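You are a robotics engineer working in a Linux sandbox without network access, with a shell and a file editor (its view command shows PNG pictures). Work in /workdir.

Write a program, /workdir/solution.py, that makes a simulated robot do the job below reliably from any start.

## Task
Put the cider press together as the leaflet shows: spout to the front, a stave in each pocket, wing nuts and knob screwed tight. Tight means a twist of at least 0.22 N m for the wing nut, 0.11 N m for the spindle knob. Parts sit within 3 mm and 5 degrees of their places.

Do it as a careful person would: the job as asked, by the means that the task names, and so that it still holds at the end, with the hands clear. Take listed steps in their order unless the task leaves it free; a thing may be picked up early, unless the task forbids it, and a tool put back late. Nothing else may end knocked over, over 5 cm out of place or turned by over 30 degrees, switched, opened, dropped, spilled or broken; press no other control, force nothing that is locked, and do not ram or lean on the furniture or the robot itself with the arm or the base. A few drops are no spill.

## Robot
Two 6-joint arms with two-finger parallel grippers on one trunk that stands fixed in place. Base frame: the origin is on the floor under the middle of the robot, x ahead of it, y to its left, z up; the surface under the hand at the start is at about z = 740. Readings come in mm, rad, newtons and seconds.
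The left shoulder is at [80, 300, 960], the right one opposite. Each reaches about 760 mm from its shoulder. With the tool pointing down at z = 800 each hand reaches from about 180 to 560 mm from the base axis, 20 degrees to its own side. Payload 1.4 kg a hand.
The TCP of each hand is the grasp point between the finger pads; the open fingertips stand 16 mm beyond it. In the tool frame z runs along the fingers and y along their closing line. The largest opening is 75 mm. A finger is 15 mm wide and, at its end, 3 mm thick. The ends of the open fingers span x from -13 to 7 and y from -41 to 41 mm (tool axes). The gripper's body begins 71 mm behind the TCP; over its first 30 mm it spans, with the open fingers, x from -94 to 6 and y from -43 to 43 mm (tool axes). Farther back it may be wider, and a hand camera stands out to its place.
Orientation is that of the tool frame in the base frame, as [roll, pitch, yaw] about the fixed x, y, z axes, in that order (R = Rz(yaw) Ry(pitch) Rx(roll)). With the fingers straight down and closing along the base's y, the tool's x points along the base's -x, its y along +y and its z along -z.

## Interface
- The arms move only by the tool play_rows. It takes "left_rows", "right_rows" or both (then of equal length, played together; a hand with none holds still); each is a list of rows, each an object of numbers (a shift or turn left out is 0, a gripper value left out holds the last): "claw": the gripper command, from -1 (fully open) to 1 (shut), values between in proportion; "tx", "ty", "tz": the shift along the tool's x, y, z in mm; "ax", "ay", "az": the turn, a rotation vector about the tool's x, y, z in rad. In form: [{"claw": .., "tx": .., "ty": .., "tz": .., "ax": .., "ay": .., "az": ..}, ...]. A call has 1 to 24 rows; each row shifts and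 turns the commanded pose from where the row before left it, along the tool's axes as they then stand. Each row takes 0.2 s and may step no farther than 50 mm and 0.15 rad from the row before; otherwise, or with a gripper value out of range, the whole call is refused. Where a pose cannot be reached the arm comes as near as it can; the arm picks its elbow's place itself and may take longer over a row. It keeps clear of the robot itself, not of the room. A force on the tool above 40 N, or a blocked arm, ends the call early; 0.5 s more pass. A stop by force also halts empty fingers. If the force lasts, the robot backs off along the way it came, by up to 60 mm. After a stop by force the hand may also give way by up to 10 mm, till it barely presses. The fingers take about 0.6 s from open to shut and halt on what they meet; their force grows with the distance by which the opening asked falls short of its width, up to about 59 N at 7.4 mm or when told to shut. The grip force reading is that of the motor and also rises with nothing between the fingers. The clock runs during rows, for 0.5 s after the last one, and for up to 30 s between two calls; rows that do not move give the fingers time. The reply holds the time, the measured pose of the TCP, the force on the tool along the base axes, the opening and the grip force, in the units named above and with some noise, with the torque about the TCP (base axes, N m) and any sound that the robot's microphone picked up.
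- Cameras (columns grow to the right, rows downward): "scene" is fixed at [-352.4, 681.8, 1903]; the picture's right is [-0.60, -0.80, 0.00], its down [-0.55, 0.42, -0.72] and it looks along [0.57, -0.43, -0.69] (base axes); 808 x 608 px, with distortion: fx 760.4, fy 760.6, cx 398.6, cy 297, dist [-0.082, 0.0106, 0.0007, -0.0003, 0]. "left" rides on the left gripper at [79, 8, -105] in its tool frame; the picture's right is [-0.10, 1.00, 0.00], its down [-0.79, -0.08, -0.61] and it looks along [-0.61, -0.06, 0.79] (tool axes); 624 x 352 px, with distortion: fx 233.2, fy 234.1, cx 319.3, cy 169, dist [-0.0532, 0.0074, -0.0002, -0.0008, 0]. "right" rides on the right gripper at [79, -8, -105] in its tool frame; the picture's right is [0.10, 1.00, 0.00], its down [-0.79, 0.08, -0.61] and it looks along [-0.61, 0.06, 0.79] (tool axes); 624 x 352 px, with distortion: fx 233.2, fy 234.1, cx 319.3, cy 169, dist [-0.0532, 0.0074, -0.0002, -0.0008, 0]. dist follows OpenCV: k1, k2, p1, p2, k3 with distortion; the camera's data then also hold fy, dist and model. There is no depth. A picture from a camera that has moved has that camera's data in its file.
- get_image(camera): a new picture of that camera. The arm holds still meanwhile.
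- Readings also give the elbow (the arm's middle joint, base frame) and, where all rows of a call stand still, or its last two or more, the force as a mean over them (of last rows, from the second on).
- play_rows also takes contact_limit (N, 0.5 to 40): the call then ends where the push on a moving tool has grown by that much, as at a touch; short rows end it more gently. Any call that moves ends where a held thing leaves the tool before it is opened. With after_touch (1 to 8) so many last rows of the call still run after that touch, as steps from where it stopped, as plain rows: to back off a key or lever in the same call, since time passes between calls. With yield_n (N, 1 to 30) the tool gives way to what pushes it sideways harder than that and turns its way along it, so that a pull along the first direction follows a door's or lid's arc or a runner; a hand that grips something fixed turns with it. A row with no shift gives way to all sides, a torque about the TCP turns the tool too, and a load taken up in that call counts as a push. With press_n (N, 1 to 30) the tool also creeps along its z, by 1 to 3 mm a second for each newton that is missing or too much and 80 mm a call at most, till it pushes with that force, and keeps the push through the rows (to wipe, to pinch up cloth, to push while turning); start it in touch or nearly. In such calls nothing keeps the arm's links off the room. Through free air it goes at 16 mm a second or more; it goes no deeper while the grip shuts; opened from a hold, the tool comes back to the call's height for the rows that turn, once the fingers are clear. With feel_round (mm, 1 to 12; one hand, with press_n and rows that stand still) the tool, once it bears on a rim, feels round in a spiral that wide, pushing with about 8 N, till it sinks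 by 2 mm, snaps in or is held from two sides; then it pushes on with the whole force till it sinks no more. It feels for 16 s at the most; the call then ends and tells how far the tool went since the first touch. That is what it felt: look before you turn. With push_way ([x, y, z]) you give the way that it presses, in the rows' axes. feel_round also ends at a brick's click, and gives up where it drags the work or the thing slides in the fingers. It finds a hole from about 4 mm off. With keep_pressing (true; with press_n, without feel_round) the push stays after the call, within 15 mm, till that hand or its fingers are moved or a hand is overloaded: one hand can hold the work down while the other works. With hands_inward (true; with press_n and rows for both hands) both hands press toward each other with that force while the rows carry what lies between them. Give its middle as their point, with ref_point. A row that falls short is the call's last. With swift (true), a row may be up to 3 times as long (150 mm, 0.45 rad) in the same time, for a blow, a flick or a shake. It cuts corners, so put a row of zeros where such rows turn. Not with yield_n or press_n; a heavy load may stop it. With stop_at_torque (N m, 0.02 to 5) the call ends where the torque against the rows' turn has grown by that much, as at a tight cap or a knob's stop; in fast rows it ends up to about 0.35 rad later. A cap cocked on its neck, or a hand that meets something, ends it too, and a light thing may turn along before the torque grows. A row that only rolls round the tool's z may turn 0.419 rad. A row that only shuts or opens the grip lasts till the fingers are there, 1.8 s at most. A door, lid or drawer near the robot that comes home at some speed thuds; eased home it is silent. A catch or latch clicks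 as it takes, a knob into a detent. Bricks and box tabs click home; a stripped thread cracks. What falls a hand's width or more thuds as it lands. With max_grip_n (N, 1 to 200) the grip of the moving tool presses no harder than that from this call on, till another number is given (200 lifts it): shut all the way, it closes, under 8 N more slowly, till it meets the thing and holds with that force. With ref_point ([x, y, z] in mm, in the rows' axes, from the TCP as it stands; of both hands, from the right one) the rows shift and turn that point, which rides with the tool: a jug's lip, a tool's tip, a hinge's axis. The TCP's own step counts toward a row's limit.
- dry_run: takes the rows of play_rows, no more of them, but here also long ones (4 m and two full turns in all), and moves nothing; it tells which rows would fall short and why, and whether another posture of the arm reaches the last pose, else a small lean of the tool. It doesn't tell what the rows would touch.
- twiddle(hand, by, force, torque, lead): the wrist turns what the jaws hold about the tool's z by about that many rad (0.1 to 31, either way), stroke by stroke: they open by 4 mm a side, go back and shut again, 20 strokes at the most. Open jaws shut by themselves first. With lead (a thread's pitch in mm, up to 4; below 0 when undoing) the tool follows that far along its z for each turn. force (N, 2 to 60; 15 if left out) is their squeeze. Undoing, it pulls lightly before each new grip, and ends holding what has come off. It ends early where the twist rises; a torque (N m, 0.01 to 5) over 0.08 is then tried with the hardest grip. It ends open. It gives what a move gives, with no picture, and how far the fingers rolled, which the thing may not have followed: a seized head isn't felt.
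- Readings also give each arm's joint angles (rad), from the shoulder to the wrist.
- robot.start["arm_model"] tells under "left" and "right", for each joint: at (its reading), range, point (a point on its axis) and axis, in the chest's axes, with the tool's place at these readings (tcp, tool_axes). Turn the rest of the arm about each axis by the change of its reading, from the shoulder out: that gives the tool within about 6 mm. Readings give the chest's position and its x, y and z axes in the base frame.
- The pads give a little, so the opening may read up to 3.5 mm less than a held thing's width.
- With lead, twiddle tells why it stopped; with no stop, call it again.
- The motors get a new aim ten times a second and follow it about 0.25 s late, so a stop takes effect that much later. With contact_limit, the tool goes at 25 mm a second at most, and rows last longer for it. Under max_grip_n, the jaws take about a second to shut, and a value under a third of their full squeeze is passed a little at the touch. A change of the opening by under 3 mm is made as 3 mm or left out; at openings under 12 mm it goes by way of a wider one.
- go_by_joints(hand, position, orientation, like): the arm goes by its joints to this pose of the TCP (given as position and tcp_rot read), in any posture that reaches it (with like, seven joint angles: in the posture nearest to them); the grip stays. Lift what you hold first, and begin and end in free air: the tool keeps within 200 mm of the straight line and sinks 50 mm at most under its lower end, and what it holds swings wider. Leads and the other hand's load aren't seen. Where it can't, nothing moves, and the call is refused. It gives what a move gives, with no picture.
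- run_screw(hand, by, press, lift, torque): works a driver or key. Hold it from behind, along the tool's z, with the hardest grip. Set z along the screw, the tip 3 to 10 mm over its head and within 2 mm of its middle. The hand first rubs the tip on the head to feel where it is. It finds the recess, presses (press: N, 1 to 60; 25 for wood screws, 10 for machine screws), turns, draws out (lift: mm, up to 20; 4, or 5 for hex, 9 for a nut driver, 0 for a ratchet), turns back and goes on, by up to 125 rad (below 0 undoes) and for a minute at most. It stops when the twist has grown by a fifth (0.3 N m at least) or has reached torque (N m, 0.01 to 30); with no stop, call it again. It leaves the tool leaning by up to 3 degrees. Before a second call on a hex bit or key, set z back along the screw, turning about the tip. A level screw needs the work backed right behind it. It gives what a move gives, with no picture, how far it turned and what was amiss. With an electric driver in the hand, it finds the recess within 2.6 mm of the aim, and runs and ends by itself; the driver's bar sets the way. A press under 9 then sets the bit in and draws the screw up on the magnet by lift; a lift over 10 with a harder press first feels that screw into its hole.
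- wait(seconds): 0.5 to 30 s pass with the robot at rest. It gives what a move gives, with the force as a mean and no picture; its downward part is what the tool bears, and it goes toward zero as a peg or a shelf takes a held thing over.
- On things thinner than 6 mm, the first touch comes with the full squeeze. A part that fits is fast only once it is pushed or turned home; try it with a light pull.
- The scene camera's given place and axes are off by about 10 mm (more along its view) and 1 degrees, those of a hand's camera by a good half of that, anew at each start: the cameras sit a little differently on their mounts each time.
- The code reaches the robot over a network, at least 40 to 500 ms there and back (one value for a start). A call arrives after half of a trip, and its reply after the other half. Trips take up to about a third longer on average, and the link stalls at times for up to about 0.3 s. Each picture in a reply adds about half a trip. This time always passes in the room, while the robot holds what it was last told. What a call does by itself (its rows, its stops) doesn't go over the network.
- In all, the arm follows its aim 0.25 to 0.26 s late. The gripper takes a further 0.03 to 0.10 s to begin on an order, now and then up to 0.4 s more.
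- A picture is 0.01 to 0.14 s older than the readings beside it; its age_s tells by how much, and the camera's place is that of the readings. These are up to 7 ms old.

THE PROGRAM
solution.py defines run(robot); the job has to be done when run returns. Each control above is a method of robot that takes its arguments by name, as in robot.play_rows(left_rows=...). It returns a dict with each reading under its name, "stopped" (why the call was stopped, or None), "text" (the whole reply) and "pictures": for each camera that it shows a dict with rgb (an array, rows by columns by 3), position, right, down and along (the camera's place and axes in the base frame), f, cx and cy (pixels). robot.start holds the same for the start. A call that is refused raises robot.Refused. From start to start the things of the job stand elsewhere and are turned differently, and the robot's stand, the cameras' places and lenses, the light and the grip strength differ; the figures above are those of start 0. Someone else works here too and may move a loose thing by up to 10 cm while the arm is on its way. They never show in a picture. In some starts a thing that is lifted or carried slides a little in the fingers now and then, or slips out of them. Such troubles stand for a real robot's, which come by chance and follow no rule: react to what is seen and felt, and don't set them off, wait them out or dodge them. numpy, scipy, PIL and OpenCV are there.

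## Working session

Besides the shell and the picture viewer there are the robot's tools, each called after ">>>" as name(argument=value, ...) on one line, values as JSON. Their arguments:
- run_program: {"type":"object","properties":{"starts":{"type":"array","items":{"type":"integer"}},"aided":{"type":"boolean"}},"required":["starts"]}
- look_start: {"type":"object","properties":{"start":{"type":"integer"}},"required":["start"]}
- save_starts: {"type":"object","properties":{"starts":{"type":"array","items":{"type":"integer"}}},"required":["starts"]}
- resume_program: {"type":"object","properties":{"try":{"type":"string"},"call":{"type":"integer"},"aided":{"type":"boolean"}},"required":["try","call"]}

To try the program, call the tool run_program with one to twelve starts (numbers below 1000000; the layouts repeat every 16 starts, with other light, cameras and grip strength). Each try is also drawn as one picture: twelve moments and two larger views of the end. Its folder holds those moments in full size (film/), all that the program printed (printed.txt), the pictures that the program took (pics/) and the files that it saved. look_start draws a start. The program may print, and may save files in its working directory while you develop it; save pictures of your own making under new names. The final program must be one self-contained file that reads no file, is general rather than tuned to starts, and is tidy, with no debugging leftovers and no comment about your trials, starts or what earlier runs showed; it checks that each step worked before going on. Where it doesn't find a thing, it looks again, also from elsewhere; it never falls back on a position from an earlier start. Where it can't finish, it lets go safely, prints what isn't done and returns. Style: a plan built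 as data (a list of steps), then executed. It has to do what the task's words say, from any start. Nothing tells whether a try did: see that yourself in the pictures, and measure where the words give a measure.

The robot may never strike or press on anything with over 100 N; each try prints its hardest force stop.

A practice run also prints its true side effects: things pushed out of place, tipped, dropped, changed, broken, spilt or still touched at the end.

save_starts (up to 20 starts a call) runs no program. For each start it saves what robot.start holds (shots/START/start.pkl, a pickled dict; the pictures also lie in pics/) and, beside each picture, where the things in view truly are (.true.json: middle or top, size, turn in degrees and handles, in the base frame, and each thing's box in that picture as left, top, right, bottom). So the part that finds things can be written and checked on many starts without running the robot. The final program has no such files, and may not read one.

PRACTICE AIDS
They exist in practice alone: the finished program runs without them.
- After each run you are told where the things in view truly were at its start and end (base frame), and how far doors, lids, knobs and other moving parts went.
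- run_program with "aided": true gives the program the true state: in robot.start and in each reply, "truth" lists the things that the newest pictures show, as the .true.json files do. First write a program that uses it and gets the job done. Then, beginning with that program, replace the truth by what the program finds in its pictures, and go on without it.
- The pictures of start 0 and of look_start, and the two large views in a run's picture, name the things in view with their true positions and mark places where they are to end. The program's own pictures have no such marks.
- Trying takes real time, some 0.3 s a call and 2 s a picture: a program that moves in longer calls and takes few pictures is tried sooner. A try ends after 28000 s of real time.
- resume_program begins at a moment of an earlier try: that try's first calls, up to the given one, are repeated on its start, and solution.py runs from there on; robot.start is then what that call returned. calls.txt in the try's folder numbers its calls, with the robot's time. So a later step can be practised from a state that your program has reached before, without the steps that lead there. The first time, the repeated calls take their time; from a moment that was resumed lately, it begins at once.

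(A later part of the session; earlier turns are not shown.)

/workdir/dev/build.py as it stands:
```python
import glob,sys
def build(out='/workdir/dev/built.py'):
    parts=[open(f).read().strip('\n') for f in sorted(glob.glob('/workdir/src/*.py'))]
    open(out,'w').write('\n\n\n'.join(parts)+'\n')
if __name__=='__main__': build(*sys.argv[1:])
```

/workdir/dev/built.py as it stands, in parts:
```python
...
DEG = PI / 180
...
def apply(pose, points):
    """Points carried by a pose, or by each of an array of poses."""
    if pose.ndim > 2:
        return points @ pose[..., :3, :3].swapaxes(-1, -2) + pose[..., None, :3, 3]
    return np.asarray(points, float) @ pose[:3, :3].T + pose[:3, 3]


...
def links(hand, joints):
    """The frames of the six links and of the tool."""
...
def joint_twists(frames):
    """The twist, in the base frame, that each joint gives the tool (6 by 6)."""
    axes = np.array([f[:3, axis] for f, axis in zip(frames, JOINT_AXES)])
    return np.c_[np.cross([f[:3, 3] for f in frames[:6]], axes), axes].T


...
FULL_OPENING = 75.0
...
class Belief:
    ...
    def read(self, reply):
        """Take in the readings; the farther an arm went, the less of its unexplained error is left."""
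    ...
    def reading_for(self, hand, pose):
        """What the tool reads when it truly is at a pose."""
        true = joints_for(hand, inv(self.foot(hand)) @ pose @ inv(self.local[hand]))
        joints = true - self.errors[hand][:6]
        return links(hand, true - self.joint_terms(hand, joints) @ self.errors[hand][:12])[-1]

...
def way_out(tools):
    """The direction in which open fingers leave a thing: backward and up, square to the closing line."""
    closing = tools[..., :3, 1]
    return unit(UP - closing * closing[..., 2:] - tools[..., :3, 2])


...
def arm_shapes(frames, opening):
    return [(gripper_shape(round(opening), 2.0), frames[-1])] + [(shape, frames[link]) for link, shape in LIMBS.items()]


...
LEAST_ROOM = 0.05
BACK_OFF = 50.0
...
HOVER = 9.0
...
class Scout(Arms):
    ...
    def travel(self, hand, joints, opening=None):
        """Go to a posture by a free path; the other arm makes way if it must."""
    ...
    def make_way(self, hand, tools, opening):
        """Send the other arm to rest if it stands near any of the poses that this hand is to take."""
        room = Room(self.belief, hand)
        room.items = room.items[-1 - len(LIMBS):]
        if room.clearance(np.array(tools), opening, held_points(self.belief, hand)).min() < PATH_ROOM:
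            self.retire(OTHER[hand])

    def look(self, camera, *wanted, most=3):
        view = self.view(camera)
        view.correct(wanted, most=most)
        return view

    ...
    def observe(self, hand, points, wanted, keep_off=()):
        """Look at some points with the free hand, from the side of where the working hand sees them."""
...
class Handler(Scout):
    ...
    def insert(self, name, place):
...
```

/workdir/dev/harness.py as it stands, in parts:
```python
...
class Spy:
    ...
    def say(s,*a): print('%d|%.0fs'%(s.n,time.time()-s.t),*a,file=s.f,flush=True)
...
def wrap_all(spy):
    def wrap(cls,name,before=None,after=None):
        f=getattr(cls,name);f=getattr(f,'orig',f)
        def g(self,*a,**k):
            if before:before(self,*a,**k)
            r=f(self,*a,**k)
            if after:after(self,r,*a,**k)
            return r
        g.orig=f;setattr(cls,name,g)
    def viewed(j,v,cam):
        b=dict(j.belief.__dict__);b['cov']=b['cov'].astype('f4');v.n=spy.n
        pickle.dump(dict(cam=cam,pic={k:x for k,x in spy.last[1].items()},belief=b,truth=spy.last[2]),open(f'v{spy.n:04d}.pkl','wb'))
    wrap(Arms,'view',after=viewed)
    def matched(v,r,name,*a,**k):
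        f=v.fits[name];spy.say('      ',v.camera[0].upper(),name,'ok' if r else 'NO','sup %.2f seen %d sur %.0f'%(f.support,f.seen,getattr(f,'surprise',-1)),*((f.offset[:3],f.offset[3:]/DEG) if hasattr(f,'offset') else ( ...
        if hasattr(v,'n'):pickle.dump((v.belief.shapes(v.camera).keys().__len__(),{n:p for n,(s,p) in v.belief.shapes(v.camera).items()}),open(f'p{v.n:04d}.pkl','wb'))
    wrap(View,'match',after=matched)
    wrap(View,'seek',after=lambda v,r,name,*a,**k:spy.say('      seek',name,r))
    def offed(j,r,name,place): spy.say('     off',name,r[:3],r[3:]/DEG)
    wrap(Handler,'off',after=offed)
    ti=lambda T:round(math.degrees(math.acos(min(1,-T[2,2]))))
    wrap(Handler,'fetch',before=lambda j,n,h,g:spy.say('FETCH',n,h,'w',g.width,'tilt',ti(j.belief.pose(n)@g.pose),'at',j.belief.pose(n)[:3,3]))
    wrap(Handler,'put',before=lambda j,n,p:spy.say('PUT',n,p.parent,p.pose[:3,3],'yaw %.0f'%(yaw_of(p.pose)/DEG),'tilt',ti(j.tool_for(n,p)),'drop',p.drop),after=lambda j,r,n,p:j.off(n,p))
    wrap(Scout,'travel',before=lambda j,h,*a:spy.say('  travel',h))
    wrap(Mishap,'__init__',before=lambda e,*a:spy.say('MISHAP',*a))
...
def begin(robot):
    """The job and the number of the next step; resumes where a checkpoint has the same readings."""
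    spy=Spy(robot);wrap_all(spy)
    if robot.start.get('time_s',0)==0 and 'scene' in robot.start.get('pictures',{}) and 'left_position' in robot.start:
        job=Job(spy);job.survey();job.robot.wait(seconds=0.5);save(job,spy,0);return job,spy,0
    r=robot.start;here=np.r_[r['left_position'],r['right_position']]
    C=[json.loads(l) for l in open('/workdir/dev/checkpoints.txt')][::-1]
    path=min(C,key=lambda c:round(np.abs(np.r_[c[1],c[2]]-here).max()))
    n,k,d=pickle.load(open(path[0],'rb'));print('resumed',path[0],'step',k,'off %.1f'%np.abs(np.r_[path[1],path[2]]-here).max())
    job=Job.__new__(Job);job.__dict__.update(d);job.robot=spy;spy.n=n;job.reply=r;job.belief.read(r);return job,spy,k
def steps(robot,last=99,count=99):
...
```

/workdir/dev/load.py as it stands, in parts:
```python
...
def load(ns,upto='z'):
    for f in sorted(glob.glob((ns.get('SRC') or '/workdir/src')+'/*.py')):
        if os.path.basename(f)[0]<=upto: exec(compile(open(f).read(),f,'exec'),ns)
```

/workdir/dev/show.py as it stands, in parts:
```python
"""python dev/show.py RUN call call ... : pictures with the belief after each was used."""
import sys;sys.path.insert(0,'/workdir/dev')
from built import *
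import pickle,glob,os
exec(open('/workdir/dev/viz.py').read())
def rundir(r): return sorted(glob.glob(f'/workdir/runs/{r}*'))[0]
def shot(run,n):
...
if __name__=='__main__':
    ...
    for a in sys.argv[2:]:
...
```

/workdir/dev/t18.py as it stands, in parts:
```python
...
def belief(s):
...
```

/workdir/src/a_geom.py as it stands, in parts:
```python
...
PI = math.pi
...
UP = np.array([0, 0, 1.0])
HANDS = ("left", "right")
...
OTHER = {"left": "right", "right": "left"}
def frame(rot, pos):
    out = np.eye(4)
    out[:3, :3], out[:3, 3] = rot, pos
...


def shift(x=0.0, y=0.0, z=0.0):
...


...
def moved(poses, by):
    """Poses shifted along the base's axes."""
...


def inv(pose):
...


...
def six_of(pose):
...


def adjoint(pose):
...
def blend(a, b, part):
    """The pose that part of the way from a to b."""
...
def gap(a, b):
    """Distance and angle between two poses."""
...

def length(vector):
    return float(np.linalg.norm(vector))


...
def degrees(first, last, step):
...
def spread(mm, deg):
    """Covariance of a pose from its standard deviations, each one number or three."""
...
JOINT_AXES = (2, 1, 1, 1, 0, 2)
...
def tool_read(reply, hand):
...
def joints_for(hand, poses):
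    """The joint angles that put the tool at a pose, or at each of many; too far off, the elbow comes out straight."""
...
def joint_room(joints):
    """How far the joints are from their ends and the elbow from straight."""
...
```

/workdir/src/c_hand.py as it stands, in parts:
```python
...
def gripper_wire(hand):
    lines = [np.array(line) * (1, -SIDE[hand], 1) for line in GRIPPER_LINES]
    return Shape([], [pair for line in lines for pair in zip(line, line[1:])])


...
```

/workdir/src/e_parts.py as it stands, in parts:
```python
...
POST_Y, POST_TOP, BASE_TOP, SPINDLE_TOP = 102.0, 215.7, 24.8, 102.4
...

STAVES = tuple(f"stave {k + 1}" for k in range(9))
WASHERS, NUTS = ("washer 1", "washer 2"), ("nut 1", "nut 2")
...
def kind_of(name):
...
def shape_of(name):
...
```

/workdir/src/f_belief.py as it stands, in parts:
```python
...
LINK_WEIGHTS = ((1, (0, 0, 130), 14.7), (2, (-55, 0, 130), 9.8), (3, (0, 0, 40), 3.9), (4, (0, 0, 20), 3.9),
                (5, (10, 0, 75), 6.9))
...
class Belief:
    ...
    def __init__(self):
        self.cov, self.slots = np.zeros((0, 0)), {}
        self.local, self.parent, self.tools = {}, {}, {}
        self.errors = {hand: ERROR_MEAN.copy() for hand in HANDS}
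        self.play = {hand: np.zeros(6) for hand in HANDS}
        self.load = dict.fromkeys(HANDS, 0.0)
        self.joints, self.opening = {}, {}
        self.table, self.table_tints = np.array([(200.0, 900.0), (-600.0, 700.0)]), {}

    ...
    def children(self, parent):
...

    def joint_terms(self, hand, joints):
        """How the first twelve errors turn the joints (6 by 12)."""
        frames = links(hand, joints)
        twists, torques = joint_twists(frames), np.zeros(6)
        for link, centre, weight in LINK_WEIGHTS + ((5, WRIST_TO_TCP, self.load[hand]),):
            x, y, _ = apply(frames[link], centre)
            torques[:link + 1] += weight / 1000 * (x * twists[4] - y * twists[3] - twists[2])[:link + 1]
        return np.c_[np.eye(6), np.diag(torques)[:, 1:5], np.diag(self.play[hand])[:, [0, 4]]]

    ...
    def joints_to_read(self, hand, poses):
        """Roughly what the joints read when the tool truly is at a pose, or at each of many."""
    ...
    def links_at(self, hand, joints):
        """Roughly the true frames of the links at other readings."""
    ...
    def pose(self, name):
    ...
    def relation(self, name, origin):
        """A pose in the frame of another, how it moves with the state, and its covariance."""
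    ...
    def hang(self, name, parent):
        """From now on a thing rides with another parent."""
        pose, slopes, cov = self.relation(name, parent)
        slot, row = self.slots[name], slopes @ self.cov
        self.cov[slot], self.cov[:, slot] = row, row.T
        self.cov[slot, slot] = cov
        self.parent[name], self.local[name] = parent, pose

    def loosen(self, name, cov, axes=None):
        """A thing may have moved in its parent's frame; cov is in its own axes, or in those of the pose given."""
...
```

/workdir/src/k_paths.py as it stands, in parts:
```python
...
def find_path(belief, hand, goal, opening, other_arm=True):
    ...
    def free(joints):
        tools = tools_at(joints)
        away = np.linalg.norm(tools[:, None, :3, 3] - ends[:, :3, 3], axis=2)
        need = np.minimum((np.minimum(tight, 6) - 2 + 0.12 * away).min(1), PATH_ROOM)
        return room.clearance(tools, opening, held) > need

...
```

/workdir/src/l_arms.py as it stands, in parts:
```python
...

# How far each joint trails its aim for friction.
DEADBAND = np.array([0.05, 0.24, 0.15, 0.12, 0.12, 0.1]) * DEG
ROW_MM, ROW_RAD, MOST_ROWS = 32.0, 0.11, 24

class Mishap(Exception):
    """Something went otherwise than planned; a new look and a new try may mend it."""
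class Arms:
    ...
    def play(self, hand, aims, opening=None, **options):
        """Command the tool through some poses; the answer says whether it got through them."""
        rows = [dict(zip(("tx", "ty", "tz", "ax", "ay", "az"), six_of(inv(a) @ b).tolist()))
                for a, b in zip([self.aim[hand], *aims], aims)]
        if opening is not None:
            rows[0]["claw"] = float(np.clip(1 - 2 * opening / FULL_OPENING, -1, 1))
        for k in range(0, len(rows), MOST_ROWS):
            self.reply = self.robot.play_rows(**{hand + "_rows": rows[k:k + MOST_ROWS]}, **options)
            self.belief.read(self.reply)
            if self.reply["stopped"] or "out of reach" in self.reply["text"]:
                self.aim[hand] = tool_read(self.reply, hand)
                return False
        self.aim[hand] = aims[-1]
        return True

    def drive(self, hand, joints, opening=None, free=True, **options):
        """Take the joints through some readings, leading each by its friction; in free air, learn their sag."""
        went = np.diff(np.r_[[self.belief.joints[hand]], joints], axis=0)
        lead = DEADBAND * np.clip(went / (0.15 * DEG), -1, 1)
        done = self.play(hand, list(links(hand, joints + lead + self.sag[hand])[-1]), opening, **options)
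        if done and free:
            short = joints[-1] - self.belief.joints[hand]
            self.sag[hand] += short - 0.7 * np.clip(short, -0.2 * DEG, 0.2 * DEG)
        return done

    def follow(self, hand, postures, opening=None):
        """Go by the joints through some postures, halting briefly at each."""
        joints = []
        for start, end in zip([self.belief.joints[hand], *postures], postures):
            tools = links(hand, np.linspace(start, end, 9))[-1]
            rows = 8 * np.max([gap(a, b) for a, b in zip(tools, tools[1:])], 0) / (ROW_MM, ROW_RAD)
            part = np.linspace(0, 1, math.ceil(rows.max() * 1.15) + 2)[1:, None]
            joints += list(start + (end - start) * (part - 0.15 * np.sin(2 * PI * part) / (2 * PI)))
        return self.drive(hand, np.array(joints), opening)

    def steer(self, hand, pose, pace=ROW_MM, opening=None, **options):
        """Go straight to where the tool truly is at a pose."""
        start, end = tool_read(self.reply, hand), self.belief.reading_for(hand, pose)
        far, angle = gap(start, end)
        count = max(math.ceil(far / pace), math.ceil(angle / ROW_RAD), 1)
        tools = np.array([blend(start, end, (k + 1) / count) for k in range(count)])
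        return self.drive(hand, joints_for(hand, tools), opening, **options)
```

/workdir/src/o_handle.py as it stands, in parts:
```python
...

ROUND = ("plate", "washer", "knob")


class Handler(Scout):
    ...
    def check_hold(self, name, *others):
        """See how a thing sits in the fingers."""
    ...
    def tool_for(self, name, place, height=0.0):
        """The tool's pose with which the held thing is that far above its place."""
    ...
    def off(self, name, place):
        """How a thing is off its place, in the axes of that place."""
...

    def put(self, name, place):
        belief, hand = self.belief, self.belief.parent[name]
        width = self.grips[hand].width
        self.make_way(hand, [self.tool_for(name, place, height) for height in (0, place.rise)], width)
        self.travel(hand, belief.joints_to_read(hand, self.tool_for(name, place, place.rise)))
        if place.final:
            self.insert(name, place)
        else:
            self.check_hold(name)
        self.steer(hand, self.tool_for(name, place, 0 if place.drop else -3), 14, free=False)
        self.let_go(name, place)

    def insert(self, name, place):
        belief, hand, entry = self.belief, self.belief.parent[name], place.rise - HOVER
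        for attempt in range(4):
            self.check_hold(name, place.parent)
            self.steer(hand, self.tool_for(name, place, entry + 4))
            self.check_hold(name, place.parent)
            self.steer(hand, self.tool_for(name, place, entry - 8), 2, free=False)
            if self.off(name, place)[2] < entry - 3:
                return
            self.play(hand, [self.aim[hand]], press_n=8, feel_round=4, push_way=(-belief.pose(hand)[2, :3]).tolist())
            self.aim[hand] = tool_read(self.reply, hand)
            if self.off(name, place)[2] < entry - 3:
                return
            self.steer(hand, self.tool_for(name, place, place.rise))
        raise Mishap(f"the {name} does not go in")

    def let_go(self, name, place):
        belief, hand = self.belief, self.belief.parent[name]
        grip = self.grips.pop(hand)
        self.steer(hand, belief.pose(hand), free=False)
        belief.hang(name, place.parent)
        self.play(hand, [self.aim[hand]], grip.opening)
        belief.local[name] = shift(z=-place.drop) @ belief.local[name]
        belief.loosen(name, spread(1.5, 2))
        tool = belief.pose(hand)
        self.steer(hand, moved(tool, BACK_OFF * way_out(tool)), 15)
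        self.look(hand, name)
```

>>> resume_program(try="014_start0", call=19)

```text
start 0: the program crashed; ended at 73 s after 12 calls; force stops 0; side effects: press pan is still touched; picture: runs/015_start0/film.png
truly, at the start (base frame, mm): juice pan middle [364.0, -302.0, 752.0], turned 85.0 degrees; oak stave middle [307.0, 337.0, 796.0], turned -96.0 degrees; oak stave middle [303.0, 303.0, 796.0], turned -96.0 degrees; oak stave middle [300.0, 269.0, 796.0], turned -96.0 degrees; oak stave middle [296.0, 235.0, 796.0], turned -96.0 degrees; oak stave middle [293.0, 201.0, 796.0], turned -96.0 degrees; oak stave middle [371.0, 313.0, 796.0], turned -96.0 degrees; oak stave middle [367.0, 279.0, 796.0], turned -96.0 degrees; oak stave middle [364.0, 245.0, 796.0], turned -96.0 degrees; oak stave middle [360.0, 211.0, 796.0], turned -96.0 degrees; basket hoop middle [613.0, 237.0, 750.0], turned 102.0 degrees; pressing plate middle [519.0, 449.0, 790.0], turned 140.0 degrees; press yoke middle [679.0, 59.0, 792.0], turned -178.0 degrees; post washer middle [309.0, 16.0, 755.0], turned -79.0 degrees; post washer middle [319.0, -35.0, 755.0], turned -79.0 degrees; hand wheel middle [545.0, -217.0, 746.0], turned -88.0 degrees
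truly, at the end (base frame, mm): juice pan middle [501.0, -392.0, 1165.0], turned 78.0 degrees; oak stave middle [307.0, 337.0, 796.0], turned -96.0 degrees; oak stave middle [303.0, 303.0, 796.0], turned -96.0 degrees; oak stave middle [300.0, 269.0, 796.0], turned -96.0 degrees; oak stave middle [296.0, 235.0, 796.0], turned -96.0 degrees; oak stave middle [293.0, 201.0, 796.0], turned -96.0 degrees; oak stave middle [371.0, 313.0, 796.0], turned -96.0 degrees; oak stave middle [367.0, 279.0, 796.0], turned -96.0 degrees; oak stave middle [364.0, 245.0, 796.0], turned -96.0 degrees; oak stave middle [360.0, 211.0, 796.0], turned -96.0 degrees; basket hoop middle [613.0, 237.0, 750.0], turned 102.0 degrees; pressing plate middle [519.0, 449.0, 790.0], turned 140.0 degrees; press yoke middle [679.0, 59.0, 792.0], turned -178.0 degrees; post washer middle [309.0, 16.0, 755.0], turned -79.0 degrees; post washer middle [319.0, -35.0, 755.0], turned -79.0 degrees; hand wheel middle [545.0, -217.0, 746.0], turned -88.0 degrees
resumed /workdir/runs/014_start0/c0019.pkl step 0 off 0.3
[-0.1 -1.7 -1.8 -5.8  0.5  0.4] [-0.1 -1.7 -1.8 -5.8  0.5  0.4] [-0.1, 0.1, -6.4] [0.07, -0.16, 0.0]
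Traceback (most recent call last):
  File "solution.py", line 11, in run
    job.sag[h][:]=0;q0=B.joints[h].copy();job.follow(h,[q])
                                          ~~~~~~~~~~^^^^^^^
  File "/workdir/dev/built.py", line 1585, in follow
    return self.drive(hand, np.array(joints), opening)
           ~~~~~~~~~~^^^^^^^^^^^^^^^^^^^^^^^^^^^^^^^^^
  File "/workdir/dev/built.py", line 1571, in drive
    done = self.play(hand, list(links(hand, joints + lead + self.sag[hand])[-1]), opening, **options)
  File "/workdir/dev/built.py", line 1559, in play
    self.reply = self.robot.play_rows(**{hand + "_rows": rows[k:k + MOST_ROWS]}, **options)
                 ~~~~~~~~~~~~~~~~~~~~^^^^^^^^^^^^^^^^^^^^^^^^^^^^^^^^^^^^^^^^^^^^^^^^^^^^^^
  File "/workdir/dev/harness.py", line 14, in call
    r=getattr(s.robot,name)(**k);s.n+=1
Refused: row 1 steps farther than a row can; nothing moved
```

```bash
cd /workdir; python - <<'E'
s=open('src/l_arms.py').read()
old=s[s.index("        rows = [dict(zip("):s.index("        if opening is not None:")]
new='''        aims = [pose for a, b in zip([self.aim[hand], *aims], aims) for pose in line(a, b, 48, 0.145)]
        rows = [dict(zip(("tx", "ty", "tz", "ax", "ay", "az"), six_of(inv(a) @ b).tolist()))
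                for a, b in zip([self.aim[hand], *aims], aims)]
'''
s=s.replace(old,new)
old=s[s.index("        start, end = tool_read(self.reply, hand), self.belief.reading_for"):s.index("        return self.drive(hand, joints_for(hand, tools), opening, **options)")]
s=s.replace(old,"        tools = line(tool_read(self.reply, hand), self.belief.reading_for(hand, pose), pace, ROW_RAD)\n")
open('src/l_arms.py','w').write(s)
s=open('src/a_geom.py').read()
s=s.replace('''def length(vector):''','''def line(a, b, far, angle):
    """Poses after a on the straight way to b, no farther apart than that."""
    count = max(math.ceil(max(np.divide(gap(a, b), (far, angle)))), 1)
    return np.array([blend(a, b, (k + 1) / count) for k in range(count)])


def length(vector):''')
open('src/a_geom.py','w').write(s)
E
grep -n "for line in\|line)" src/*.py | cut -c1-150; sed -i 's/lines = \[np.array(line) \* (1, -SIDE\[hand\], 1) for line in GRIPPER_LINES\]/wires = [np.array(wire) * (1, -SIDE[hand], 1) for wire in GRIPPER_LINES]/; s/\[pair for line in lines for pair in zip(line, line\[1:\])\]/[pair for wire in wires for pair in zip(wire, wire[1:])]/' src/c_hand.py; sed -i 's/\[line for \(.*\) for line in circle/[mark for \1 for mark in circle/' src/e_parts.py; python dev/build.py
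```

```text
src/b_mesh.py:6:    n = len(outline)
src/c_hand.py:18:    lines = [np.array(line) * (1, -SIDE[hand], 1) for line in GRIPPER_LINES]
src/c_hand.py:19:    return Shape([], [pair for line in lines for pair in zip(line, line[1:])])
src/e_parts.py:12:        marks += [line for x in (-64.1, 64.1) for line in circle(4.5, shift(x, side * 111.5, 24.4), 10)]
src/e_parts.py:37:    marks = [line for y in (-POST_Y, POST_Y) for z in (18.1, 43.6) for line in circle(5.5, shift(0, y, z), 14)]
```

>>> resume_program(try="014_start0", call=19)

```text
start 0: the program ran to its end; ended at 152 s after 39 calls; force stops 0; side effects: press pan is still touched; picture: runs/016_start0/film.png
truly, at the start (base frame, mm): juice pan middle [364.0, -302.0, 752.0], turned 85.0 degrees; oak stave middle [307.0, 337.0, 796.0], turned -96.0 degrees; oak stave middle [303.0, 303.0, 796.0], turned -96.0 degrees; oak stave middle [300.0, 269.0, 796.0], turned -96.0 degrees; oak stave middle [296.0, 235.0, 796.0], turned -96.0 degrees; oak stave middle [293.0, 201.0, 796.0], turned -96.0 degrees; oak stave middle [371.0, 313.0, 796.0], turned -96.0 degrees; oak stave middle [367.0, 279.0, 796.0], turned -96.0 degrees; oak stave middle [364.0, 245.0, 796.0], turned -96.0 degrees; oak stave middle [360.0, 211.0, 796.0], turned -96.0 degrees; basket hoop middle [613.0, 237.0, 750.0], turned 102.0 degrees; pressing plate middle [519.0, 449.0, 790.0], turned 140.0 degrees; press yoke middle [679.0, 59.0, 792.0], turned -178.0 degrees; post washer middle [309.0, 16.0, 755.0], turned -79.0 degrees; post washer middle [319.0, -35.0, 755.0], turned -79.0 degrees; hand wheel middle [545.0, -217.0, 746.0], turned -88.0 degrees
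truly, at the end (base frame, mm): juice pan middle [412.0, -287.0, 1015.0], turned 112.0 degrees; oak stave middle [307.0, 337.0, 796.0], turned -96.0 degrees; oak stave middle [303.0, 303.0, 796.0], turned -96.0 degrees; oak stave middle [300.0, 269.0, 796.0], turned -96.0 degrees; oak stave middle [296.0, 235.0, 796.0], turned -96.0 degrees; oak stave middle [293.0, 201.0, 796.0], turned -96.0 degrees; oak stave middle [371.0, 313.0, 796.0], turned -96.0 degrees; oak stave middle [367.0, 279.0, 796.0], turned -96.0 degrees; oak stave middle [364.0, 245.0, 796.0], turned -96.0 degrees; oak stave middle [360.0, 211.0, 796.0], turned -96.0 degrees; basket hoop middle [613.0, 237.0, 750.0], turned 102.0 degrees; pressing plate middle [519.0, 449.0, 790.0], turned 140.0 degrees; press yoke middle [679.0, 59.0, 792.0], turned -178.0 degrees; post washer middle [309.0, 16.0, 755.0], turned -79.0 degrees; post washer middle [319.0, -35.0, 755.0], turned -79.0 degrees; hand wheel middle [545.0, -217.0, 746.0], turned -88.0 degrees
resumed /workdir/runs/014_start0/c0019.pkl step 0 off 0.3
[ 0.  -1.7 -2.1 -5.4  0.5  0.4] [-0.  -1.7 -2.1 -5.4  0.5  0.4] [0.8, -0.9, -5.0] [0.06, -0.14, 0.02]
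[-0.  -1.6 -1.2 -3.3  3.2  0.4] [-0.1 -1.7 -1.2 -3.2  3.1  0.4] [-0.1, 0.1, -5.0] [0.08, 0.44, 0.01]
[-0.1 -1.6 -1.3 -4.2  2.5 -1.9] [-0.1 -1.5 -1.3 -4.1  2.4 -1.9] [1.5, -0.2, -4.8] [0.39, -0.14, 0.0]
[ 0.1 -1.3 -1.5 -5.3  1.1 -1.2] [ 0.1 -1.2 -1.5 -5.2  1.  -1.2] [-0.5, 0.2, -6.6] [0.23, -0.22, -0.05]
[ 0.3 -1.  -0.5  0.6  2.6 -1. ] [ 0.3 -1.  -0.5  0.6  2.6 -1. ] [0.4, 0.2, -5.4] [0.33, -0.2, 0.02]
[ 0.  -1.6 -1.6 -3.8  2.1 -1.5] [ 0.1 -1.7 -1.4 -4.   2.1 -1.4] [0.1, -0.3, -5.9] [0.32, 0.21, -0.01]
[-0.1 -1.1 -1.3 -3.6  2.8 -1.2] [-0.1 -1.1 -1.4 -3.6  2.8 -1.2] [-0.2, -0.2, -3.8] [0.4, 0.23, 0.01]
[-0.1 -1.4 -0.9 -1.  -0.6 -0.1] [-0.  -1.3 -0.9 -0.9 -0.6 -0.2] [0.3, 0.3, -5.8] [0.33, -0.12, 0.0]
[-0.1 -1.6 -1.4 -5.5  3.1 -0.2] [-0.  -1.6 -1.5 -5.4  3.2 -0.1] [-0.6, 0.7, -4.7] [0.22, 0.33, 0.03]
[ 0.1 -1.7 -1.8 -4.9 -0.4 -1.2] [ 0.  -1.6 -1.9 -4.8 -0.5 -1.3] [0.4, -0.8, -6.6] [0.13, 0.38, 0.01]
[ 0.3 -1.5 -1.4 -3.2 -0.3 -0.3] [ 0.2 -1.5 -1.3 -3.2 -0.2 -0.3] [-0.4, -0.2, -5.6] [0.29, -0.16, -0.01]
[-0.3 -1.3 -1.4 -3.8 -0.4  0.5] [-0.2 -1.3 -1.4 -3.8 -0.3  0.5] [-0.2, 0.0, -4.6] [-0.04, -0.16, 0.03]
[-0.1 -2.  -0.7 -2.4 -0.6  0.2] [-0.2 -2.  -0.6 -2.6 -0.6  0.2] [0.4, 0.5, -5.0] [-0.13, -0.28, 0.03]
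[ 0.1 -1.6 -0.9 -2.1  0.2 -0.4] [ 0.1 -1.6 -0.9 -2.1  0.2 -0.4] [0.5, 0.6, -4.8] [0.23, -0.25, 0.0]
```

```bash
cd /workdir; cat > dev/t21.py <<'E'
import sys;sys.path.insert(0,'dev')
from show import *
np.set_printoptions(precision=2,suppress=True,linewidth=190)
L=pickle.load(open('runs/016_start0/log.pkl','rb'));X=[];Y=[];Sg=[]
for q0,q,a,r,loc,F,T,_ in L:
    fr=links('right',r);tw=joint_twists(fr);x,y,_=apply(fr[-1]@loc,(0,0,10))
    X.append(5.3/1000*(x*tw[4]-y*tw[3]-tw[2]));Y.append((r-a)/DEG);Sg.append(np.sign(q-q0))
    print(np.cross(np.array([x,y,0])-fr[-1][:3,3],[0,0,-5.3])[:2]/1000,T[:2],end=';')
X,Y,Sg=map(np.array,(X,Y,Sg));print()
for j in range(1,6):
    A=np.c_[X[:,j],Sg[:,j],np.ones(len(X))];c=np.linalg.lstsq(A,Y[:,j],rcond=None)[0];c1=np.linalg.lstsq(A[:,:2],Y[:,j],rcond=None)[0];print(j,c,(A@c-Y[:,j]).std().round(2),c1,(A[:,:2]@c1-Y[:,j]).std().round(2))
E
python dev/t21.py
```

```text
[ 0.07 -0.15] [0.06, -0.14];[0.01 0.42] [0.08, 0.44];[ 0.4  -0.14] [0.39, -0.14];[ 0.31 -0.22] [0.23, -0.22];[ 0.34 -0.25] [0.33, -0.2];[0.35 0.23] [0.32, 0.21];[0.38 0.17] [0.4, 0.23];[ 0.31 -0.13] [0.33, -0.12];[0.18 0.34] [0.22, 0.33];[0.09 0.4 ] [0.13, 0.38];[ 0.29 -0.15] [0.29, -0.16];[-0.04 -0.26] [-0.04, -0.16];[-0.12 -0.31] [-0.13, -0.28];[ 0.24 -0.26] [0.23, -0.25];
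1 [ 0.63 -0.24  0.17] 0.16 [ 0.71 -0.26] 0.16
2 [ 1.05 -0.16 -0.61] 0.15 [ 0.72 -0.18] 0.18
3 [ 4.91 -0.04  0.71] 0.22 [6.   0.17] 0.36
4 [ 5.8  -0.04  0.06] 0.19 [ 5.66 -0.05] 0.19
5 [ 4.83 -0.08  0.19] 0.16 [ 5.3  -0.09] 0.18
```

```bash
cd /workdir; python - <<'E'
s=open('src/a_geom.py').read()
s+='''

def joint_torques(frames, point, force):
    """The torques (N m) that a force at a point of the tool's frame puts on the joints."""
    point = frames[-1][..., :3, :3] @ point + frames[-1][..., :3, 3]
    return np.stack([(np.cross(point - f[..., :3, 3], force) * f[..., :3, axis]).sum(-1)
                     for f, axis in zip(frames, JOINT_AXES)], -1) / 1000
'''
open('src/a_geom.py','w').write(s)

s=open('src/f_belief.py').read()
s=s.replace("        self.load = dict.fromkeys(HANDS, 0.0)\n","        self.weights = dict(WEIGHTS)\n")
old=s[s.index("        twists, torques = joint_twists(frames), np.zeros(6)"):s.index("        return np.c_[np.eye(6), np.diag(torques)")]
new='''        weight, centre = self.load(hand)
        twists, torques = joint_twists(frames), np.zeros(6)
        for link, centre, weight in (*LINK_WEIGHTS, (6, centre, weight)):
            x, y, _ = apply(frames[link], centre)
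            torques[:link + 1] += weight / 1000 * (x * twists[4] - y * twists[3] - twists[2])[:link + 1]
'''
s=s.replace(old,new)
s=s.replace('''    def joint_terms(''','''    def load(self, hand):
        """The weight that a hand carries, and where it acts in the tool's frame."""
        for name in self.children(hand):
            return self.weights[kind_of(name)], apply(self.local[name], shape_of(name).middle * UP * 0.8)
        return 0.0, np.zeros(3)

    def joint_terms(''')
s=s.replace('''        self.parent[name], self.local[name] = parent, pose

''','''        self.parent[name], self.local[name], self.tools = parent, pose, {}

''')
open('src/f_belief.py','w').write(s)

s=open('src/e_parts.py').read()
s=s.replace('''STAVES = tuple(''','''WEIGHTS = dict(pan=5.3, stave=0.22, hoop=2.8, plate=1.2, yoke=2.8, washer=0.06, nut=0.35, wheel=3.0, knob=0.15)
STAVES = tuple(''')
open('src/e_parts.py','w').write(s)

s=open('src/l_arms.py').read()
s=s.replace('''# How far each joint trails its aim for friction.
DEADBAND = np.array([0.05, 0.24, 0.15, 0.12, 0.12, 0.1]) * DEG
''','''# How far each joint trails its aim for friction, and how far it gives for each N m.
DEADBAND = np.array([0.05, 0.24, 0.16, 0.08, 0.08, 0.08]) * DEG
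SOFTNESS = np.array([0.72, 0.72, 0.72, 5.7, 5.7, 5.7]) * DEG
''')
old=s[s.index("    def drive("):s.index("    def follow(")]
new='''    def drive(self, hand, joints, opening=None, push=None, **options):
        """Take the joints through some readings, leading each by its friction and its load.

        A push (N, in the base's axes) is what the tool would exert if it were held at those readings.  Without one
        the way is taken to be free, and what the arm falls short tells the load's weight.
        """
        belief, frames = self.belief, links(hand, joints)
        weight, centre = belief.load(hand)
        went = np.diff(np.r_[[belief.joints[hand]], joints], axis=0)
        lead = DEADBAND * np.clip(went / (0.15 * DEG), -1, 1) + self.sag[hand]
        lead += SOFTNESS * joint_torques(frames, centre, weight * UP + (0 if push is None else push))
        done = self.play(hand, list(links(hand, joints + lead)[-1]), opening, **options)
        if done and push is None:
            short, per_newton = joints[-1] - belief.joints[hand], SOFTNESS * joint_torques(frames, centre, UP)[-1]
            for name in belief.children(hand):
                more = per_newton @ short / (per_newton @ per_newton + (1.2 * DEG / weight) ** 2)
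                belief.weights[kind_of(name)] += more
                short -= more * per_newton
            self.sag[hand] = np.clip(self.sag[hand] + short - 0.7 * np.clip(short, -0.2 * DEG, 0.2 * DEG), -DEG, DEG)
        return done

'''
s=s.replace(old,new)
open('src/l_arms.py','w').write(s)

s=open('src/k_paths.py').read()
s=s.replace("- 2 + 0.12 * away","- 2 + 0.2 * away")
open('src/k_paths.py','w').write(s)

s=open('src/o_handle.py').read()
old=s[s.index("    def put(self"):]
new='''    def put(self, name, place):
        belief, hand = self.belief, self.belief.parent[name]
        width, heights = self.grips[hand].width, place.rise + np.array([16, 10, 5, 0])
        self.make_way(hand, [self.tool_for(name, place, height) for height in (0, place.rise)], width)
        above = [belief.joints_to_read(hand, self.tool_for(name, place, height)) for height in heights]
        self.travel(hand, next((joints for joints in above if joint_room(joints) > LEAST_ROOM), above[-1]))
        self.check_hold(name)
        if place.final:
            self.insert(name, place)
        self.steer(hand, self.tool_for(name, place), 14, push=np.zeros(3))
        self.let_go(name, place)

    def doubt(self, name, place):
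        """How unsure it is where a thing's holes or foot are beside what they go onto or into."""
        cov = self.belief.relation(name, place.parent)[2]
        intos = [adjoint(shift(*-point))[:2] for point in mating_points(name)]
        return math.sqrt(max(np.linalg.eigvalsh(into @ cov @ into.T)[-1] for into in intos))

    def align(self, name, place, height, careful):
        """Bring a thing to a height above its place, by the hand's own camera and if need be by the other's."""
        belief, hand = self.belief, self.belief.parent[name]
        self.steer(hand, self.tool_for(name, place, height + 3))
        self.check_hold(name, place.parent)
        if careful or self.doubt(name, place) > 0.5:
            around = [(r * math.cos(a), r * math.sin(a), z) for r, z in ((20, 4), (20, -9)) for a in degrees(0, 300, 60)]
            points = apply(belief.pose(name), (mating_points(name)[:, None] + around).reshape(-1, 3))
            low = belief.links_at(hand, belief.joints_to_read(hand, self.tool_for(name, place)))
            self.observe(OTHER[hand], points, (place.parent, name), arm_shapes(low, FULL_OPENING / 2))
        for _ in range(3):
            self.steer(hand, self.tool_for(name, place, height))
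            self.doubt(name, place)
            if length(self.off(name, place)[:2]) < 1.2:
                break

    def insert(self, name, place):
        """Get a thing started in or on its place: straight in, else feeling round with a light touch."""
        belief, hand, entry = self.belief, self.belief.parent[name], place.rise - HOVER
        for attempt in range(4):
            self.align(name, place, entry + 3, attempt > 0)
            self.steer(hand, self.tool_for(name, place, entry - 6), 1.5, push=np.zeros(3))
            for radius in (2.5, 4.5):
                if self.off(name, place)[2] < entry - 3:
                    return
                self.feel_round(name, place, entry - 1, radius)
            if self.off(name, place)[2] < entry - 3:
                return
            self.steer(hand, self.tool_for(name, place, place.rise), push=np.zeros(3))
        raise Mishap(f"the {name} does not go in")

    def feel_round(self, name, place, height, radius):
        """Slide a thing round in a spiral under a light push, and then try it deeper."""
        belief, hand = self.belief, self.belief.parent[name]
        part = np.linspace(0, 1, 22)
        ways = np.c_[np.cos(part * 6 * PI), np.sin(part * 6 * PI), 0 * part] * (0.2 + 0.8 * part[:, None]) * radius
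        middle = belief.reading_for(hand, self.tool_for(name, place, height))
        tools = [moved(middle, way) for way in (*ways, 0 * UP, -4 * UP)]
        self.drive(hand, joints_for(hand, np.array(tools)), push=-0.8 * UP)

    def let_go(self, name, place):
        belief, hand = self.belief, self.belief.parent[name]
        grip = self.grips.pop(hand)
        if not place.drop:
            self.steer(hand, self.tool_for(name, place, -1), push=-belief.load(hand)[0] * UP)
            self.off(name, place)
        belief.hang(name, place.parent)
        self.steer(hand, belief.pose(hand), opening=grip.opening, push=np.zeros(3))
        belief.local[name] = shift(z=-place.drop) @ belief.local[name]
        belief.loosen(name, spread(1.5, 2))
        tool = belief.pose(hand)
        self.steer(hand, moved(tool, BACK_OFF * way_out(tool)), 15)
        self.look(hand, name)
'''
s=s.replace(old,new)
s=s.replace('''ROUND = ("plate", "washer", "knob")
''','''
def mating_points(name):
    """Where a thing first meets its place."""
    height = {"pan": 12.0, "yoke": 18.0}.get(kind_of(name))
    return np.array([(0, y, height) for y in (-POST_Y, POST_Y)] if height else [(0, 0, 0.0)])
''')
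open('src/o_handle.py','w').write(s)
s=open('dev/harness.py').read()
s=s.replace("    ti=lambda T","    wrap(Handler,'doubt',after=lambda j,r,*a:spy.say('     doubt %.2f'%r,'weight %.2f'%j.belief.weights[kind_of(a[0])]))\n    ti=lambda T")
s=s.replace("job.belief.read(r);return","job.belief.__dict__.setdefault('weights',dict(WEIGHTS));job.belief.read(r);return")
open('dev/harness.py','w').write(s)
E
python dev/build.py; cat > solution.py <<'E'
import sys;sys.path.insert(0,'/workdir/dev')
from harness import *
def run(robot): steps(robot,2)
E
```

```text
(no output)
```

>>> resume_program(try="014_start0", call=19)

```text
start 0: the program crashed; ended at 48 s after 0 calls; force stops 0; side effects: none; picture: runs/017_start0/film.png
truly, at the start (base frame, mm): juice pan middle [364.0, -302.0, 752.0], turned 85.0 degrees; oak stave middle [307.0, 337.0, 796.0], turned -96.0 degrees; oak stave middle [303.0, 303.0, 796.0], turned -96.0 degrees; oak stave middle [300.0, 269.0, 796.0], turned -96.0 degrees; oak stave middle [296.0, 235.0, 796.0], turned -96.0 degrees; oak stave middle [293.0, 201.0, 796.0], turned -96.0 degrees; oak stave middle [371.0, 313.0, 796.0], turned -96.0 degrees; oak stave middle [367.0, 279.0, 796.0], turned -96.0 degrees; oak stave middle [364.0, 245.0, 796.0], turned -96.0 degrees; oak stave middle [360.0, 211.0, 796.0], turned -96.0 degrees; basket hoop middle [613.0, 237.0, 750.0], turned 102.0 degrees; pressing plate middle [519.0, 449.0, 790.0], turned 140.0 degrees; press yoke middle [679.0, 59.0, 792.0], turned -178.0 degrees; post washer middle [309.0, 16.0, 755.0], turned -79.0 degrees; post washer middle [319.0, -35.0, 755.0], turned -79.0 degrees; hand wheel middle [545.0, -217.0, 746.0], turned -88.0 degrees
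truly, at the end (base frame, mm): juice pan middle [364.0, -302.0, 752.0], turned 85.0 degrees; oak stave middle [307.0, 337.0, 796.0], turned -96.0 degrees; oak stave middle [303.0, 303.0, 796.0], turned -96.0 degrees; oak stave middle [300.0, 269.0, 796.0], turned -96.0 degrees; oak stave middle [296.0, 235.0, 796.0], turned -96.0 degrees; oak stave middle [293.0, 201.0, 796.0], turned -96.0 degrees; oak stave middle [371.0, 313.0, 796.0], turned -96.0 degrees; oak stave middle [367.0, 279.0, 796.0], turned -96.0 degrees; oak stave middle [364.0, 245.0, 796.0], turned -96.0 degrees; oak stave middle [360.0, 211.0, 796.0], turned -96.0 degrees; basket hoop middle [613.0, 237.0, 750.0], turned 102.0 degrees; pressing plate middle [519.0, 449.0, 790.0], turned 140.0 degrees; press yoke middle [679.0, 59.0, 792.0], turned -178.0 degrees; post washer middle [309.0, 16.0, 755.0], turned -79.0 degrees; post washer middle [319.0, -35.0, 755.0], turned -79.0 degrees; hand wheel middle [545.0, -217.0, 746.0], turned -88.0 degrees
resumed /workdir/runs/014_start0/c0019.pkl step 0 off 0.3
Traceback (most recent call last):
  File "solution.py", line 3, in run
    def run(robot): steps(robot,2)
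                    ~~~~~^^^^^^^^^
  File "/workdir/dev/harness.py", line 68, in steps
    try: job.do(PLAN[k])
         ~~~~~~^^^^^^^^^
  File "/workdir/dev/built.py", line 1918, in do
    place = self.bring(name, seat_places(step, seats[:1] if step.name == "stave" else seats))
  File "/workdir/dev/built.py", line 1897, in bring
    transfer = Transfers(self.belief, name, goals, rise, held=held).search()
  File "/workdir/dev/built.py", line 1393, in search
    costs, rows = self.rough_costs(self.places), np.arange(len(self.places))
                  ~~~~~~~~~~~~~~~~^^^^^^^^^^^^^
  File "/workdir/dev/built.py", line 1366, in rough_costs
    room = np.array([joint_room(self.belief.joints_to_read(hand, tools)).min(0) for hand in HANDS])
                                ~~~~~~~~~~~~~~~~~~~~~~~~~~^^^^^^^^^^^^^
  File "/workdir/dev/built.py", line 825, in joints_to_read
    terms = self.joint_terms(hand, self.joints[hand])
  File "/workdir/dev/built.py", line 804, in joint_terms
    weight, centre = self.load(hand)
                     ~~~~~~~~~^^^^^^
TypeError: 'dict' object is not callable
```

>>> run_program(starts=[0])

```text
start 0: the program ran to its end; ended at 279 s after 122 calls; force stops 0; side effects: press stave3 is still touched; picture: runs/018_start0/film.png
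truly, at the start (base frame, mm): juice pan middle [364.0, -302.0, 752.0], turned 85.0 degrees; oak stave middle [307.0, 337.0, 796.0], turned -96.0 degrees; oak stave middle [303.0, 303.0, 796.0], turned -96.0 degrees; oak stave middle [300.0, 269.0, 796.0], turned -96.0 degrees; oak stave middle [296.0, 235.0, 796.0], turned -96.0 degrees; oak stave middle [293.0, 201.0, 796.0], turned -96.0 degrees; oak stave middle [371.0, 313.0, 796.0], turned -96.0 degrees; oak stave middle [367.0, 279.0, 796.0], turned -96.0 degrees; oak stave middle [364.0, 245.0, 796.0], turned -96.0 degrees; oak stave middle [360.0, 211.0, 796.0], turned -96.0 degrees; basket hoop middle [613.0, 237.0, 750.0], turned 102.0 degrees; pressing plate middle [519.0, 449.0, 790.0], turned 140.0 degrees; press yoke middle [679.0, 59.0, 792.0], turned -178.0 degrees; post washer middle [309.0, 16.0, 755.0], turned -79.0 degrees; post washer middle [319.0, -35.0, 755.0], turned -79.0 degrees; hand wheel middle [545.0, -217.0, 746.0], turned -88.0 degrees
truly, at the end (base frame, mm): juice pan middle [432.0, -1.0, 778.0], turned -90.0 degrees; oak stave middle [307.0, 337.0, 796.0], turned -96.0 degrees; oak stave middle [303.0, 303.0, 796.0], turned -96.0 degrees; oak stave middle [300.0, 269.0, 796.0], turned -96.0 degrees; oak stave middle [502.0, -1.0, 846.0], turned -176.0 degrees; oak stave middle [488.0, -37.0, 820.0], turned -40.0 degrees; oak stave middle [371.0, 313.0, 796.0], turned -96.0 degrees; oak stave middle [367.0, 279.0, 796.0], turned -96.0 degrees; oak stave middle [363.0, 245.0, 796.0], turned -96.0 degrees; oak stave middle [360.0, 211.0, 796.0], turned -96.0 degrees; basket hoop middle [613.0, 237.0, 750.0], turned 102.0 degrees; pressing plate middle [519.0, 449.0, 790.0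], turned 140.0 degrees; press yoke middle [679.0, 59.0, 792.0], turned -178.0 degrees; post washer middle [309.0, 16.0, 755.0], turned -79.0 degrees; post washer middle [319.0, -35.0, 755.0], turned -79.0 degrees; hand wheel middle [545.0, -217.0, 746.0], turned -88.0 degrees
step 0 pan done: call 46 (27 calls, 52 s)
step 1 stave done: call 73 (27 calls, 78 s)
step 2 MISHAP the stave 2 does not go in
```

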